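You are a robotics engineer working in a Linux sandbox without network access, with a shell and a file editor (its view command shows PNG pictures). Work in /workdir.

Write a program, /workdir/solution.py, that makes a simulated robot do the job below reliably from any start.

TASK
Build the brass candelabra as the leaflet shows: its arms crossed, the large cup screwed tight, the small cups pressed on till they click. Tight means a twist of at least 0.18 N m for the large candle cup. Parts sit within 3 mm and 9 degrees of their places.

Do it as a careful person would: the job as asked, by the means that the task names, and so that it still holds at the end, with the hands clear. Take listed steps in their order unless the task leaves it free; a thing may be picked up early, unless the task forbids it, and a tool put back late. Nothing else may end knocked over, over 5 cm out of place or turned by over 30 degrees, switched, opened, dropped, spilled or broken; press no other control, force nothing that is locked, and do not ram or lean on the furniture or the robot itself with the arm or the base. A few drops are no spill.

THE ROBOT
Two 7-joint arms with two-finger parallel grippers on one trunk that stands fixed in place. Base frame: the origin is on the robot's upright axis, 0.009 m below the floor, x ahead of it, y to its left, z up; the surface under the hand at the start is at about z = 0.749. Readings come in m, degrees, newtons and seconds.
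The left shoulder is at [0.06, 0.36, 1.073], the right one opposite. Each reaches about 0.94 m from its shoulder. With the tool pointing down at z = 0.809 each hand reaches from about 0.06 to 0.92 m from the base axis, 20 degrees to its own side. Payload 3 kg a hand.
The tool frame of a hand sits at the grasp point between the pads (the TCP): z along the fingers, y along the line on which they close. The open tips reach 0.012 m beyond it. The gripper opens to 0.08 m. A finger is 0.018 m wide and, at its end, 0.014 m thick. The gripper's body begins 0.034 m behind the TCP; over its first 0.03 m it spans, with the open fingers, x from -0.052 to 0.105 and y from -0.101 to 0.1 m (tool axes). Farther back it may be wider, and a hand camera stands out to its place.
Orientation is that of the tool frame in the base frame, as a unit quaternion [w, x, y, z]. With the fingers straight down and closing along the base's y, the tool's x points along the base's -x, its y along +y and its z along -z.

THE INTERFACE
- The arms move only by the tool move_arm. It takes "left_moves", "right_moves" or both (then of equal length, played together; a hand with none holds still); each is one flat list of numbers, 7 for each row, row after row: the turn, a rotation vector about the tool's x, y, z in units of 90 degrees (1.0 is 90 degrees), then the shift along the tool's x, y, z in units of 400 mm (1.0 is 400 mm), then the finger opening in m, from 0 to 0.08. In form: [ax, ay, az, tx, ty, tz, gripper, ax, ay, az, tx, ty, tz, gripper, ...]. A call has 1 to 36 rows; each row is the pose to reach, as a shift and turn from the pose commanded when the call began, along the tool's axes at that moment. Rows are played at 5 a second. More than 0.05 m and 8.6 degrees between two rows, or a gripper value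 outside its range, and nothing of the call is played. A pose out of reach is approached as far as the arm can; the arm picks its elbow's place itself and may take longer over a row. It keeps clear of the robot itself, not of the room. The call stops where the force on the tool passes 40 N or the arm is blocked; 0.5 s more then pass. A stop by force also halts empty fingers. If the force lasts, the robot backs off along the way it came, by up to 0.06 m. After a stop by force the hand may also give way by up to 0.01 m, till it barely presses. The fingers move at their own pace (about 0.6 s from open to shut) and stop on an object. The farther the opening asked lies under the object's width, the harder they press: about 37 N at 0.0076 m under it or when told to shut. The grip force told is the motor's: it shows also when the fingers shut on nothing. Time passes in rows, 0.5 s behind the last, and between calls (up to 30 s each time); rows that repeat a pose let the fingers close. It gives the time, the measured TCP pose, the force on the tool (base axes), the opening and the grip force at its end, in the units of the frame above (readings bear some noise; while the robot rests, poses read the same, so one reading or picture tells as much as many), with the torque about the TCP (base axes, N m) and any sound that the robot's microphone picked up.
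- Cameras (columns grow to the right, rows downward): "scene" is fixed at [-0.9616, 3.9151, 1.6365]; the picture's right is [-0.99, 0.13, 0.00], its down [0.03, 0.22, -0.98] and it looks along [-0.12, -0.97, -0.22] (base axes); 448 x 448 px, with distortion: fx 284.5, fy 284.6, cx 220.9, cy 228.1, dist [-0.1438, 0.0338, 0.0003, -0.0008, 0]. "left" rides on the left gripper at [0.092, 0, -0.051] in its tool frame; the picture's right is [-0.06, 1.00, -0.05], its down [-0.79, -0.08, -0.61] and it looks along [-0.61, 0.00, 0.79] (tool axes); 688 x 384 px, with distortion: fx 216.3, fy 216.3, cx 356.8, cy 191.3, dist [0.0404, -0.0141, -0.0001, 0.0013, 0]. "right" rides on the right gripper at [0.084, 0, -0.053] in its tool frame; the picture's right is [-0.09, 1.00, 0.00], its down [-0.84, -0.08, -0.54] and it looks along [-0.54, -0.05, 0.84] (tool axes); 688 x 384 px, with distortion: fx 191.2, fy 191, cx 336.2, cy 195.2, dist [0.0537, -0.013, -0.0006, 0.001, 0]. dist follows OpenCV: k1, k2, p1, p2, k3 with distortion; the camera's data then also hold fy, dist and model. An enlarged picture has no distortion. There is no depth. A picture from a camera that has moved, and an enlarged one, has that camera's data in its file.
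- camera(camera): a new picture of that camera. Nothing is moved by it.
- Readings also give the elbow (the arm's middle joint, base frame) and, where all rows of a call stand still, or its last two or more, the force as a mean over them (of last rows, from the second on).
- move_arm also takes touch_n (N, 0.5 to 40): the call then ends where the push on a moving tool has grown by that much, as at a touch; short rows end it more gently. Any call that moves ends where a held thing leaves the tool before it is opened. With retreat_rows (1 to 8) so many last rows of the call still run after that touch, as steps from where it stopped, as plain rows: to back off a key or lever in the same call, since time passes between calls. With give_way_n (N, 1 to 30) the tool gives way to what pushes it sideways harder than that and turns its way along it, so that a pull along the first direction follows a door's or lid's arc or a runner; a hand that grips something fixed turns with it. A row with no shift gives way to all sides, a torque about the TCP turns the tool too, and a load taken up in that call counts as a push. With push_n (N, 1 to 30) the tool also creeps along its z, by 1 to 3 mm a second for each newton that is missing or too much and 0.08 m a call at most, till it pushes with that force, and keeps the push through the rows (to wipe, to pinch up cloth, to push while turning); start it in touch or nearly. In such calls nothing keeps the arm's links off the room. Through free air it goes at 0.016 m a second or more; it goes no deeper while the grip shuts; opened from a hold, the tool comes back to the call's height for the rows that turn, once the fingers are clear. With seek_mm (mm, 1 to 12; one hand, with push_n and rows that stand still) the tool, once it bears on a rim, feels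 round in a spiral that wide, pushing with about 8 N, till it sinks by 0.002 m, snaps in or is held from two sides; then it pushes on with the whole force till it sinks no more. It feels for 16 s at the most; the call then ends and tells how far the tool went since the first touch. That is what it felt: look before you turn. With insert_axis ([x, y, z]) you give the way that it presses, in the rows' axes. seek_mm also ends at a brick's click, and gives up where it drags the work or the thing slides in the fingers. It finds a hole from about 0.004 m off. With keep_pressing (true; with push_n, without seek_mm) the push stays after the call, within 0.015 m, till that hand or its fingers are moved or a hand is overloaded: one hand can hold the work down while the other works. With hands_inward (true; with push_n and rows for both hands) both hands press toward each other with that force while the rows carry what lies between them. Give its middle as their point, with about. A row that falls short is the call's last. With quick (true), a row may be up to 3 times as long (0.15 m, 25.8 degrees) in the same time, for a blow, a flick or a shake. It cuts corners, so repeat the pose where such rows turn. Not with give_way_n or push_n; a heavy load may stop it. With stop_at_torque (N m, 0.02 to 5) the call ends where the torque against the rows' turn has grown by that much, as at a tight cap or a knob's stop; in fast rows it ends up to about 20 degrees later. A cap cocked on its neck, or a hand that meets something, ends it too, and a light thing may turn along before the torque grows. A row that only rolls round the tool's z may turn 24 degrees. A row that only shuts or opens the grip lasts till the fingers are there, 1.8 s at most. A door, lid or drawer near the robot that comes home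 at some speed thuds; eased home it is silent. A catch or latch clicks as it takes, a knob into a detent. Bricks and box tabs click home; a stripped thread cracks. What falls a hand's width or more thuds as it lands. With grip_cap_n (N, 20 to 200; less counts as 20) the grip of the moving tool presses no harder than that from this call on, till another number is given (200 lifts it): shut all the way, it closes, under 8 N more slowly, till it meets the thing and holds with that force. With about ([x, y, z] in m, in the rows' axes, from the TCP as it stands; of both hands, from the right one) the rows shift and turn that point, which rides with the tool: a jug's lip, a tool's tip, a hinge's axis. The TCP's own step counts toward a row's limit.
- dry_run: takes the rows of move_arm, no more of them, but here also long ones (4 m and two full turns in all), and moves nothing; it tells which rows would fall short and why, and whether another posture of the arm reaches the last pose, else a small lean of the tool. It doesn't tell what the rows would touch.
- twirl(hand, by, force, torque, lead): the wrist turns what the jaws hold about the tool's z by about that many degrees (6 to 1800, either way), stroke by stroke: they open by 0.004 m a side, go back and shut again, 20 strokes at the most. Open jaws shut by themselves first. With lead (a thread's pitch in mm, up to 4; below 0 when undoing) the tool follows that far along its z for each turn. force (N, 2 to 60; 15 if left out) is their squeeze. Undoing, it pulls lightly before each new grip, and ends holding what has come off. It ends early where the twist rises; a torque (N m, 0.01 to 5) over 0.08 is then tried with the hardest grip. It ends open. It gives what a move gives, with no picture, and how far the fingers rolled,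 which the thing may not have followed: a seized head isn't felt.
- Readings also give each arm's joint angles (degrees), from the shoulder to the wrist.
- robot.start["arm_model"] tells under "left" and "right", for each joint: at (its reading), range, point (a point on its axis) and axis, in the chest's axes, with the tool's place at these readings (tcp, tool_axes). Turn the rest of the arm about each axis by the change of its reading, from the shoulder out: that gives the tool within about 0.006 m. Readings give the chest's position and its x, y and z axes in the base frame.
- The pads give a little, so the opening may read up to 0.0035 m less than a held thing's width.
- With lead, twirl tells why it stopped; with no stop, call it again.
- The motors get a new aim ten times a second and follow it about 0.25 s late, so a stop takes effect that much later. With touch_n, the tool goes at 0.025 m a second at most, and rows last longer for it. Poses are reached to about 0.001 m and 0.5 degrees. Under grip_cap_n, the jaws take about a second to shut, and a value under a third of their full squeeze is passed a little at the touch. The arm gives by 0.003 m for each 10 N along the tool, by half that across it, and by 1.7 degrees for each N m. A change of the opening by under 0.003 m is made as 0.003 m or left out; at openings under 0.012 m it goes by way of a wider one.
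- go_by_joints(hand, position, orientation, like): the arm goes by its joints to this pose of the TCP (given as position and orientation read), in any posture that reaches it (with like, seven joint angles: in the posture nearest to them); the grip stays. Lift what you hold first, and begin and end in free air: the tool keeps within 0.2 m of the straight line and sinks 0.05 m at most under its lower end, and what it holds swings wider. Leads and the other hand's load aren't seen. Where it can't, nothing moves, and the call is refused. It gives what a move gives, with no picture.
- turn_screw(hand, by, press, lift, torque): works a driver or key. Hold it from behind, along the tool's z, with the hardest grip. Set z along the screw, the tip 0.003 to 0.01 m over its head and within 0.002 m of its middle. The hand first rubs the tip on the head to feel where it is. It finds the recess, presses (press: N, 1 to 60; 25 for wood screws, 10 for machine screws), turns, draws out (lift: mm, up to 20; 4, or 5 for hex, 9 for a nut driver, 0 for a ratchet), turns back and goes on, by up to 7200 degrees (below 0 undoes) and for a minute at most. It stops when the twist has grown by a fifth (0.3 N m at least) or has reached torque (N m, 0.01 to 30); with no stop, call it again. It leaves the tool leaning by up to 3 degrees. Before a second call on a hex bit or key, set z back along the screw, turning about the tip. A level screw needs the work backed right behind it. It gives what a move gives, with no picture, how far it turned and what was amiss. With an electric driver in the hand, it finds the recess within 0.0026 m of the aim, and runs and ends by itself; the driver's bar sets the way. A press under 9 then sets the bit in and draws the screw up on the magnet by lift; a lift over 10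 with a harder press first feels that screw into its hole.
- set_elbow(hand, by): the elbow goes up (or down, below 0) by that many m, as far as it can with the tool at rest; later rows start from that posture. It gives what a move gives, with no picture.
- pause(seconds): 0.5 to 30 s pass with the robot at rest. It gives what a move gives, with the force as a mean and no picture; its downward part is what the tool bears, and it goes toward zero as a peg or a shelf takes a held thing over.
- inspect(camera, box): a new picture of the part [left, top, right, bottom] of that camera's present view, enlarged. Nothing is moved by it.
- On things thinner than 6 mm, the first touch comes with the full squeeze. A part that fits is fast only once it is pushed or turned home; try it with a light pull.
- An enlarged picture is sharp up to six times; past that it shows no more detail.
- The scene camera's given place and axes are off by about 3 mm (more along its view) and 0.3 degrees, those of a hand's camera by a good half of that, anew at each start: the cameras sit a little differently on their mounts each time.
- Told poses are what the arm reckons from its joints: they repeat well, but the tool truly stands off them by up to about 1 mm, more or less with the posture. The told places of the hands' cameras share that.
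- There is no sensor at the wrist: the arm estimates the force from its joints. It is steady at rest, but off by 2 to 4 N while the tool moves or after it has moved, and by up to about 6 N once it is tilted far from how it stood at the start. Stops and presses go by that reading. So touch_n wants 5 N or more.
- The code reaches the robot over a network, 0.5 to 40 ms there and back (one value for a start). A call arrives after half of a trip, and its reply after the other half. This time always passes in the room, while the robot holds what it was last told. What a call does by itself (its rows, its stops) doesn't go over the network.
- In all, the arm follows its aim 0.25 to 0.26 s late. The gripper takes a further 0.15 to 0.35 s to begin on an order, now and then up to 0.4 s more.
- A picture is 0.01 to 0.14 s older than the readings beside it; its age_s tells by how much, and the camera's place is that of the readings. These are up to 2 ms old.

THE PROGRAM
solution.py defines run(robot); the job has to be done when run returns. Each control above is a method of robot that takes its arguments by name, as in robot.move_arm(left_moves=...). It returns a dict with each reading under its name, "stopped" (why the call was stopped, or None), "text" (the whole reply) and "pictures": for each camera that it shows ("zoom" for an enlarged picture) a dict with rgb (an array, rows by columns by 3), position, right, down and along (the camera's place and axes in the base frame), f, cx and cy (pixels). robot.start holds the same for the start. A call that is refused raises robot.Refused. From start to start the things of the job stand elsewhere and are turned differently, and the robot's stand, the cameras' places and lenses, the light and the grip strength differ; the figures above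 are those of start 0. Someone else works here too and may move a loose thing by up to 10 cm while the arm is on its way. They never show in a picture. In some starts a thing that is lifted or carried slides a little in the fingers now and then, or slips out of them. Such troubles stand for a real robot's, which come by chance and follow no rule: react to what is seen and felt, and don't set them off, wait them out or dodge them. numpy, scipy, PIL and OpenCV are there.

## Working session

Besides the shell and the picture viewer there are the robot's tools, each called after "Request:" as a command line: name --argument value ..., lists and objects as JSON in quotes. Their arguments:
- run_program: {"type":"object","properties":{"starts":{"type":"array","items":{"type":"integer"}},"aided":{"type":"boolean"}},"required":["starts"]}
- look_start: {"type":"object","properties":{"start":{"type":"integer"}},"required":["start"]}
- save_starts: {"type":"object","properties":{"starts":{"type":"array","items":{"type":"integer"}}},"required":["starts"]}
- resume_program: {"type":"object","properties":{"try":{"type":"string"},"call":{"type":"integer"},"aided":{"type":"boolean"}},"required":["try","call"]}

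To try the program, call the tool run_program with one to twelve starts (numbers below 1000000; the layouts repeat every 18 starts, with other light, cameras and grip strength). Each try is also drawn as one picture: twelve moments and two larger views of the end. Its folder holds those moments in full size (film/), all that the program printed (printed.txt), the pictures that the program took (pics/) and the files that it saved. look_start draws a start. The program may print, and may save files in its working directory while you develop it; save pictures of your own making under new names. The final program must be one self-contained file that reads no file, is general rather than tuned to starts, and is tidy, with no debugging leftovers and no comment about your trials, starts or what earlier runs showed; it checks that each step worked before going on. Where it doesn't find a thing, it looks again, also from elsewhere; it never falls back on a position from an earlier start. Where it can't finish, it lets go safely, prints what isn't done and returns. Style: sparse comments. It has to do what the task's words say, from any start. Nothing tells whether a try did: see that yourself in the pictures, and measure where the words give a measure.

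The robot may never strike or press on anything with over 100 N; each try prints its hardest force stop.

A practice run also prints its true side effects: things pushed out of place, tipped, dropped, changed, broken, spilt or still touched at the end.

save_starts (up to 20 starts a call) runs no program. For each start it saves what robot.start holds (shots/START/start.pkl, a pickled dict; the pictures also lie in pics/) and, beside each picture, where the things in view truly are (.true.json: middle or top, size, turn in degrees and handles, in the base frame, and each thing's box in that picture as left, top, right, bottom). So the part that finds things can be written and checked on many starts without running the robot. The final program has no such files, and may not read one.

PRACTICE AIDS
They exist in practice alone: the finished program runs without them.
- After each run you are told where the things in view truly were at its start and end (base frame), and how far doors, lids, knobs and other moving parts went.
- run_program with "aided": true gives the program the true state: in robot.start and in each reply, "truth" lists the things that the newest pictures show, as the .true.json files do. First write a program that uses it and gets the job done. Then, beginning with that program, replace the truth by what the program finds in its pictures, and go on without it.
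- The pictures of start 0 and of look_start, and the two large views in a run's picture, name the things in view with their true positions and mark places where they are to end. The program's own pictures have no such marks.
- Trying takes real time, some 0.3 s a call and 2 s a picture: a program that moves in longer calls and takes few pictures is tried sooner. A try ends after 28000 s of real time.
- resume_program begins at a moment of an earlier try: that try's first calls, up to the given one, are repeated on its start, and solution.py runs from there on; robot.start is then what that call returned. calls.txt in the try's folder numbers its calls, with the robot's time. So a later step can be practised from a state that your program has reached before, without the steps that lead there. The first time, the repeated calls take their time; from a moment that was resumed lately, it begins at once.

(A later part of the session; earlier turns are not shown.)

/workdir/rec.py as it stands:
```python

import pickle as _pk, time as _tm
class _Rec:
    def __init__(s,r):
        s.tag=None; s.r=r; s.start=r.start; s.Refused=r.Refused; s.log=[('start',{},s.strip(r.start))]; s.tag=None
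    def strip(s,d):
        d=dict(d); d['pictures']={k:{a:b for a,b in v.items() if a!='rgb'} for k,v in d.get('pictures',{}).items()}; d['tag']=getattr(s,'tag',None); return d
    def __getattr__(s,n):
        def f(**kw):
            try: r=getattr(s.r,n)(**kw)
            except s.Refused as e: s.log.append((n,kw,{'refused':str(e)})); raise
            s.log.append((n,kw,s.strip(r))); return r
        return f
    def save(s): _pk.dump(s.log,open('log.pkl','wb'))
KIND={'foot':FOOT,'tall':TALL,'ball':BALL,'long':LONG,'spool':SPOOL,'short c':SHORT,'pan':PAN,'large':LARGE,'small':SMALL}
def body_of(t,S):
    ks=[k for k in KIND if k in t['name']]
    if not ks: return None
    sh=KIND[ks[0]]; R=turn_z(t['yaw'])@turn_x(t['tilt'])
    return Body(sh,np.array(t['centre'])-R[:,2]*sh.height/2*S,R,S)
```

Request:
run_program --starts '[6,7,12,13,14,15,16,17]' --aided true

```text
start 6: the program ran to its end; ended at 1304 s after 862 calls; force stops 0; side effects: ca short was dropped, not set down; ca knop was dropped, not set down; ca spool was dropped, not set down; ca long was dropped, not set down; ca baluster was dropped, not set down; picture: runs/027_start6/film.png
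truly, at the start (base frame, m): tall stem piece middle [0.878, 0.005, 0.76], turned 42.0 degrees; copper-banded stem ball middle [0.659, -0.165, 0.742], turned 45.0 degrees; long candelabra arm middle [0.678, -0.28, 0.748], turned -113.0 degrees; short stem spool middle [0.478, -0.273, 0.744], turned 128.0 degrees; short candelabra arm middle [0.774, 0.367, 0.748], turned 27.0 degrees; drip pan middle [0.852, 0.14, 0.738], turned 173.0 degrees; large candle cup middle [0.718, 0.209, 0.745], turned -84.0 degrees; small candle cup middle [0.556, 0.168, 0.745], turned 105.0 degrees; small candle cup middle [0.592, 0.216, 0.745], turned -84.0 degrees; small candle cup middle [0.489, -0.119, 0.745], turned -95.0 degrees; small candle cup middle [0.536, -0.135, 0.745], turned -147.0 degrees; candelabra leaflet middle [0.866, -0.267, 0.86], turned -83.0 degrees; candelabra foot middle [0.635, 0.067, 0.83], turned -99.0 degrees
truly, at the end (base frame, m): tall stem piece middle [0.635, 0.067, 0.79], turned 83.0 degrees; copper-banded stem ball middle [0.635, 0.067, 0.831], turned -5.0 degrees; long candelabra arm middle [0.635, 0.067, 0.859], turned -99.0 degrees; short stem spool middle [0.635, 0.067, 0.873], turned 91.0 degrees; short candelabra arm middle [0.635, 0.067, 0.903], turned 172.0 degrees; small candle cup middle [0.649, 0.157, 0.883], turned -165.0 degrees; small candle cup middle [0.621, -0.023, 0.883], turned 100.0 degrees
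['126 tall stem piece slipped', '223 stem ball slipped', '292 long arm slipped', '300 DRAG right 1.734 [0.6769 -0.0843 0.7', '314 DRAG right 0.797 [0.6765 -0.1952 0.7', '374 stem spool slipped', '445 short arm slipped', '668 small cup slipped', '694 small cup slipped']

start 7: the program ran to its end; ended at 1279 s after 808 calls; force stops 0; side effects: none; picture: runs/027_start7/film.png
truly, at the start (base frame, m): tall stem piece middle [0.39, 0.434, 0.772], turned 51.0 degrees; copper-banded stem ball middle [0.37, 0.105, 0.755], turned -147.0 degrees; long candelabra arm middle [0.524, 0.508, 0.76], turned 86.0 degrees; short stem spool middle [0.396, -0.022, 0.757], turned -111.0 degrees; short candelabra arm middle [0.477, -0.123, 0.76], turned 34.0 degrees; drip pan middle [0.401, 0.276, 0.75], turned 165.0 degrees; large candle cup middle [0.338, 0.268, 0.757], turned -161.0 degrees; small candle cup middle [0.55, 0.346, 0.758], turned 64.0 degrees; small candle cup middle [0.348, 0.358, 0.758], turned 105.0 degrees; small candle cup middle [0.628, 0.023, 0.758], turned 34.0 degrees; small candle cup middle [0.644, 0.294, 0.758], turned -146.0 degrees; candelabra foot middle [0.554, 0.228, 0.841], turned -95.0 degrees; candelabra leaflet middle [0.803, 0.013, 0.873], turned -88.0 degrees
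truly, at the end (base frame, m): tall stem piece middle [0.399, -0.032, 0.802], turned -48.0 degrees; copper-banded stem ball middle [0.399, -0.032, 0.842], turned -64.0 degrees; long candelabra arm middle [0.399, -0.031, 0.87], turned 83.0 degrees; short stem spool middle [0.4, -0.031, 0.883], turned 154.0 degrees; short candelabra arm middle [0.4, -0.031, 0.913], turned 173.0 degrees; small candle cup middle [0.462, -0.039, 0.937], turned -36.0 degrees; small candle cup middle [0.389, -0.12, 0.894], turned 83.0 degrees
['103 small cup slipped', '128 tall stem piece slipped', '179 stem ball slipped', '259 stem spool slipped', '267 DRAG left 3.477 [0.6512 0.0388 0.759', '282 MOVE FOOT right [0.4000 -0.0300 0.74', '383 DRAG right 0.7607 [0.5290 -0.0876 0.', '397 DRAG left 3.112 [0.4424 -0.1057 0.76', '432 short arm slipped', '453 short arm slipped', '599 large cup slipped']

start 12: the program ran to its end; ended at 3023 s after 2485 calls; force stops 0; side effects: ca long was dropped, not set down; ca spool was dropped, not set down; ca knop was dropped, not set down; picture: runs/027_start12/film.png
truly, at the start (base frame, m): tall stem piece middle [0.547, 0.229, 0.769], turned 69.0 degrees; copper-banded stem ball middle [0.342, 0.316, 0.751], turned -146.0 degrees; long candelabra arm middle [0.41, 0.484, 0.757], turned -177.0 degrees; short stem spool middle [0.44, -0.233, 0.753], turned 101.0 degrees; short candelabra arm middle [0.39, -0.058, 0.757], turned -145.0 degrees; drip pan middle [0.493, 0.308, 0.746], turned 61.0 degrees; large candle cup middle [0.338, 0.016, 0.753], turned -40.0 degrees; small candle cup middle [0.354, 0.371, 0.754], turned -107.0 degrees; small candle cup middle [0.634, 0.381, 0.754], turned 131.0 degrees; small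 candle cup middle [0.371, -0.137, 0.754], turned 42.0 degrees; small candle cup middle [0.55, -0.217, 0.754], turned -67.0 degrees; candelabra leaflet middle [0.745, -0.129, 0.871], turned -83.0 degrees; candelabra foot middle [0.472, 0.098, 0.843], turned -130.0 degrees
truly, at the end (base frame, m): tall stem piece middle [0.471, 0.099, 0.802], turned 40.0 degrees; copper-banded stem ball middle [0.472, 0.098, 0.844], turned -163.0 degrees; long candelabra arm middle [0.472, 0.098, 0.875], turned 47.0 degrees; short stem spool middle [0.472, 0.098, 0.89], turned -8.0 degrees; short candelabra arm middle [0.492, 0.161, 0.81], turned -8.0 degrees; drip pan middle [0.493, 0.308, 0.746], turned 61.0 degrees; large candle cup middle [0.502, -0.346, 0.753], turned -2.0 degrees; small candle cup middle [0.634, 0.381, 0.754], turned 131.0 degrees; small candle cup middle [0.371, -0.137, 0.754], turned 42.0 degrees; small candle cup middle [0.55, -0.217, 0.754], turned -67.0 degrees
Stopped, as the right hand met something. Not done: fit the short arm, fit the drip pan, fit the large cup, fit the small cup, fit the small cup, fit the small cup, fit the small cup.
['188 stem ball slipped', '248 long arm slipped', '256 DRAG left 0.3371 [0.5582 0.3468 0.76', '315 stem spool slipped', '373 short arm slipped', '529 DRAG left 7.494 [0.4662 0.1736 0.766', '533 left hand met something', '705 DRAG left 8.455 [0.4660 0.1743 0.766', '712 left hand met something', '868 DRAG left 9.536 [0.4672 0.1736 0.766', '872 left hand met something', '1027 DRAG left 9.165 [0.4935 0.2036 0.779', '1193 DRAG left 3.935 [0.5543 0.1581 0.755', '1353 DRAG left 5.964 [0.5432 0.2096 0.767']

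start 13: the program ran to its end; ended at 1145 s after 749 calls; force stops 0; side effects: ca cup3 was dropped, not set down; ca long was dropped, not set down; ca spool was dropped, not set down; picture: runs/027_start13/film.png
truly, at the start (base frame, m): tall stem piece middle [0.769, -0.03, 0.781], turned 37.0 degrees; copper-banded stem ball middle [0.562, -0.282, 0.762], turned 89.0 degrees; long candelabra arm middle [0.507, -0.264, 0.768], turned -113.0 degrees; short stem spool middle [0.485, 0.273, 0.764], turned -65.0 degrees; short candelabra arm middle [0.714, 0.307, 0.768], turned -17.0 degrees; drip pan middle [0.76, 0.092, 0.757], turned -152.0 degrees; large candle cup middle [0.483, -0.036, 0.765], turned 77.0 degrees; small candle cup middle [0.489, 0.026, 0.765], turned 24.0 degrees; small candle cup middle [0.423, -0.156, 0.765], turned 129.0 degrees; small candle cup middle [0.685, 0.13, 0.765], turned 98.0 degrees; small candle cup middle [0.386, -0.295, 0.765], turned -93.0 degrees; candelabra foot middle [0.617, 0.021, 0.856], turned -61.0 degrees; candelabra leaflet middle [0.838, -0.333, 0.891], turned -100.0 degrees
truly, at the end (base frame, m): tall stem piece middle [0.641, -0.049, 0.814], turned -144.0 degrees; copper-banded stem ball middle [0.64, -0.049, 0.857], turned -147.0 degrees; long candelabra arm middle [0.641, -0.049, 0.887], turned -61.0 degrees; short stem spool middle [0.641, -0.049, 0.902], turned 69.0 degrees; short candelabra arm middle [0.641, -0.049, 0.934], turned -153.0 degrees; drip pan middle [0.641, -0.049, 0.942], turned 50.0 degrees; large candle cup middle [0.641, -0.049, 0.97], turned -51.0 degrees; small candle cup middle [0.593, 0.036, 0.913], turned -41.0 degrees; small candle cup middle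 [0.581, -0.08, 0.961], turned 122.0 degrees; small candle cup middle [0.702, -0.018, 0.961], turned 73.0 degrees; small candle cup middle [0.689, -0.134, 0.913], turned 1.0 degrees
['105 drip pan slipped', '208 long arm slipped', '274 stem spool slipped', '284 MOVE FOOT right [0.6400 -0.0500 0.75', '448 drip pan is not as it seemed', '605 small cup slipped']

start 14: the program ran to its end; ended at 1440 s after 900 calls; force stops 0; side effects: ca short was dropped, not set down; ca pan was dropped, not set down; ca long was dropped, not set down; ca cup1 was dropped, not set down; ca cup0 was dropped, not set down; picture: runs/027_start14/film.png
truly, at the start (base frame, m): tall stem piece middle [0.483, 0.348, 0.763], turned 117.0 degrees; copper-banded stem ball middle [0.425, 0.214, 0.744], turned -27.0 degrees; long candelabra arm middle [0.568, 0.348, 0.75], turned -131.0 degrees; short stem spool middle [0.762, 0.349, 0.746], turned 151.0 degrees; short candelabra arm middle [0.456, -0.254, 0.75], turned -33.0 degrees; drip pan middle [0.846, 0.283, 0.739], turned 18.0 degrees; large candle cup middle [0.738, 0.229, 0.747], turned -90.0 degrees; small candle cup middle [0.414, -0.051, 0.748], turned -153.0 degrees; small candle cup middle [0.591, -0.28, 0.748], turned -143.0 degrees; small candle cup middle [0.518, -0.214, 0.748], turned 142.0 degrees; small candle cup middle [0.453, 0.005, 0.748], turned -122.0 degrees; candelabra foot middle [0.65, 0.075, 0.839], turned -88.0 degrees; candelabra leaflet middle [0.88, -0.127, 0.871], turned -108.0 degrees
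truly, at the end (base frame, m): tall stem piece middle [0.65, 0.076, 0.796], turned 47.0 degrees; copper-banded stem ball middle [0.65, 0.076, 0.84], turned -53.0 degrees; long candelabra arm middle [0.65, 0.075, 0.87], turned -90.0 degrees; short stem spool middle [0.65, 0.075, 0.885], turned 122.0 degrees; short candelabra arm middle [0.65, 0.076, 0.917], turned 2.0 degrees; drip pan middle [0.65, 0.075, 0.925], turned 114.0 degrees; small candle cup middle [0.65, -0.023, 0.896], turned 107.0 degrees; small candle cup middle [0.65, 0.174, 0.896], turned -102.0 degrees; small candle cup middle [0.719, 0.078, 0.944], turned -139.0 degrees
['104 tall stem piece slipped', '144 tall stem piece slipped', '246 long arm slipped', '254 DRAG left 0.3581 [0.6609 0.3138 0.76', '345 short arm slipped', '443 drip pan slipped', '482 drip pan is not as it seemed', '513 large cup is not as it seemed', '535 large cup slipped', '674 small cup slipped', '734 small cup slipped', '796 DRAG right 2.339 [0.7052 -0.1143 0.7', '840 small cup is not as it seemed']

start 15: the program ran to its end; ended at 3055 s after 2687 calls; force stops 0; side effects: ca short was dropped, not set down; ca spool was dropped, not set down; ca pan was dropped, not set down; picture: runs/027_start15/film.png
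truly, at the start (base frame, m): tall stem piece middle [0.755, 0.198, 0.762], turned 79.0 degrees; copper-banded stem ball middle [0.623, 0.23, 0.745], turned -23.0 degrees; long candelabra arm middle [0.451, -0.122, 0.75], turned -7.0 degrees; short stem spool middle [0.568, -0.067, 0.747], turned -9.0 degrees; short candelabra arm middle [0.361, 0.082, 0.75], turned -87.0 degrees; drip pan middle [0.738, 0.273, 0.74], turned 116.0 degrees; large candle cup middle [0.56, 0.187, 0.747], turned 162.0 degrees; small candle cup middle [0.603, -0.272, 0.748], turned 137.0 degrees; small candle cup middle [0.385, -0.235, 0.748], turned 59.0 degrees; small candle cup middle [0.517, -0.011, 0.748], turned -21.0 degrees; small candle cup middle [0.44, 0.288, 0.748], turned -42.0 degrees; candelabra foot middle [0.604, 0.086, 0.833], turned -58.0 degrees; candelabra leaflet middle [0.779, -0.157, 0.856], turned -95.0 degrees
truly, at the end (base frame, m): tall stem piece middle [0.604, 0.087, 0.793], turned -66.0 degrees; long candelabra arm middle [0.604, 0.086, 0.863], turned -64.0 degrees; short stem spool middle [0.604, 0.086, 0.877], turned -26.0 degrees; short candelabra arm middle [0.604, 0.087, 0.908], turned -148.0 degrees; drip pan middle [0.7, -0.067, 0.744], turned -147.0 degrees; small candle cup middle [0.603, -0.272, 0.748], turned 137.0 degrees; small candle cup middle [0.385, -0.235, 0.748], turned 59.0 degrees; small candle cup middle [0.517, -0.011, 0.748], turned -21.0 degrees
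Stopped, as the drip pan slipped out of the fingers. Not done: fit the drip pan, fit the large cup, fit the small cup, fit the small cup, fit the small cup, fit the small cup.
['216 stem spool slipped', '277 short arm slipped', '356 drip pan slipped', '528 DRAG right 4.695 [0.6664 -0.0954 0.7', '717 DRAG right 5.636 [0.6728 -0.0778 0.7', '916 DRAG right 6.452 [0.5334 0.1130 0.76', '1109 DRAG right 6.783 [0.5317 0.1114 0.76', '1285 DRAG right 7.035 [0.5400 0.1107 0.76', '1465 DRAG left 0.6668 [0.6191 0.2415 0.74', '1643 DRAG left 1.941 [0.5964 0.1886 0.751', '1821 DRAG left 1.55 [0.5708 0.3033 0.7499', '1991 DRAG left 1.631 [0.6055 0.1935 0.751', '2162 DRAG left 4.046 [0.5950 0.1913 0.763', '2322 DRAG left 0.6784 [0.6203 0.2399 0.74']

start 16: the program ran to its end; ended at 1181 s after 761 calls; force stops 0; side effects: none; picture: runs/027_start16/film.png
truly, at the start (base frame, m): tall stem piece middle [0.668, 0.143, 0.773], turned -124.0 degrees; copper-banded stem ball middle [0.5, -0.054, 0.756], turned 12.0 degrees; long candelabra arm middle [0.471, 0.315, 0.761], turned 134.0 degrees; short stem spool middle [0.448, 0.036, 0.758], turned -38.0 degrees; short candelabra arm middle [0.527, -0.193, 0.761], turned -75.0 degrees; drip pan middle [0.7, 0.277, 0.751], turned 56.0 degrees; small candle cup middle [0.581, 0.277, 0.759], turned -85.0 degrees; small candle cup middle [0.428, 0.163, 0.759], turned -126.0 degrees; small candle cup middle [0.439, -0.072, 0.759], turned -160.0 degrees; small candle cup middle [0.576, -0.035, 0.759], turned -71.0 degrees; candelabra leaflet middle [0.757, -0.183, 0.883], turned -92.0 degrees; candelabra foot middle [0.561, 0.096, 0.841], turned -127.0 degrees
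truly, at the end (base frame, m): tall stem piece middle [0.438, -0.229, 0.803], turned 127.0 degrees; copper-banded stem ball middle [0.438, -0.229, 0.842], turned -93.0 degrees; long candelabra arm middle [0.439, -0.23, 0.87], turned 143.0 degrees; short stem spool middle [0.438, -0.23, 0.884], turned -62.0 degrees; short candelabra arm middle [0.439, -0.23, 0.913], turned -127.0 degrees; drip pan middle [0.439, -0.23, 0.92], turned -19.0 degrees; large candle cup middle [0.439, -0.23, 0.946], turned -44.0 degrees; small candle cup middle [0.51, -0.284, 0.894], turned -125.0 degrees; small candle cup middle [0.476, -0.18, 0.937], turned -126.0 degrees; small candle cup middle [0.368, -0.176, 0.894], turned -137.0 degrees; small candle cup middle [0.401, -0.279, 0.937], turned -118.0 degrees
['134 stem ball slipped', '143 MOVE FOOT left [0.4400 -0.2300 0.745', '223 DRAG left 1.269 [0.5110 -0.1332 0.76', '247 large cup is not as it seemed', '276 large cup slipped', '456 large cup slipped', '557 small cup slipped', '581 small cup slipped']

start 17: the program ran to its end; ended at 3104 s after 2103 calls; force stops 0; side effects: ca short was dropped, not set down; ca top was dropped, not set down; ca long was dropped, not set down; picture: runs/027_start17/film.png
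truly, at the start (base frame, m): tall stem piece middle [0.717, 0.213, 0.77], turned 158.0 degrees; copper-banded stem ball middle [0.43, -0.187, 0.752], turned -94.0 degrees; long candelabra arm middle [0.548, 0.399, 0.758], turned -91.0 degrees; short candelabra arm middle [0.446, -0.057, 0.758], turned 104.0 degrees; drip pan middle [0.357, 0.146, 0.747], turned -134.0 degrees; large candle cup middle [0.391, 0.204, 0.755], turned -106.0 degrees; small candle cup middle [0.648, 0.123, 0.755], turned -79.0 degrees; small candle cup middle [0.376, 0.019, 0.755], turned -147.0 degrees; small candle cup middle [0.48, -0.259, 0.755], turned 54.0 degrees; candelabra leaflet middle [0.771, -0.235, 0.88], turned -102.0 degrees; candelabra foot middle [0.552, 0.102, 0.841], turned -146.0 degrees
truly, at the end (base frame, m): tall stem piece middle [0.551, 0.104, 0.801], turned 68.0 degrees; copper-banded stem ball middle [0.551, 0.103, 0.842], turned 35.0 degrees; long candelabra arm middle [0.551, 0.103, 0.871], turned -58.0 degrees; short stem spool middle [0.551, 0.103, 0.885], turned -177.0 degrees; short candelabra arm middle [0.551, 0.104, 0.916], turned 32.0 degrees; drip pan middle [0.551, 0.103, 0.923], turned -179.0 degrees; large candle cup middle [0.551, 0.103, 0.95], turned 29.0 degrees; small candle cup middle [0.606, 0.138, 0.941], turned 17.0 degrees; small candle cup middle [0.502, 0.182, 0.896], turned -7.0 degrees; small candle cup middle [0.496, 0.069, 0.941], turned 50.0 degrees
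Stopped, as no small cup is to be found. Not done: fit the small cup.
['102 small cup is no longer where it was', '204 long arm slipped', '288 short arm slipped', '414 drip pan slipped', '495 large cup slipped', '503 DRAG right 7.094 [0.6303 -0.0428 0.7', '587 small cup slipped', '972 no small cup is to be found', '1056 no small cup is to be found', '1145 no small cup is to be found', '1230 no small cup is to be found', '1312 no small cup is to be found', '1398 no small cup is to be found', '1483 no small cup is to be found']
```

```bash
cd /workdir && ls && cp -r src bak/src_027 && wc -l src/*.py && cat build.sh
```

```text
bak
benches
build.sh
cal.pkl
calls.py
devtail.py
dv.py
ed.py
ev.py
exp1.py
exp10.py
exp2.py
exp3.py
exp4.py
exp5.py
exp6.py
exp7.py
exp8.py
exp9.py
fz.py
lib0.py
mont.py
pics
rec.py
runs
sab1.py
sab2.py
sab3.py
shots
show.py
solution.py
src
start0
stats.py
summ.py
t1.py
t10.py
t11.py
t12.py
t13.py
t14.py
t15.py
t16.py
t17.py
t18.py
t19.py
t2.py
t20.py
t21.py
t22.py
t23.py
t24.py
t25.py
t3.py
t4.py
t5.py
t6.py
t7.py
t8.py
t9.py
tw.py
v
vw.py
   314 src/a_shapes.py
   305 src/b_vision.py
   301 src/c_arms.py
   163 src/d_bench.py
   380 src/e_plans.py
   143 src/f_scout.py
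   415 src/g_work.py
  2021 total
#!/bin/bash
cd /workdir
if [ "$1" = final ]; then cat src/[a-y]_*.py | grep -v '#D$' > solution.py; else cat src/[a-y]_*.py rec.py devtail.py > solution.py; fi
python -c "import solution" && wc -l solution.py
```

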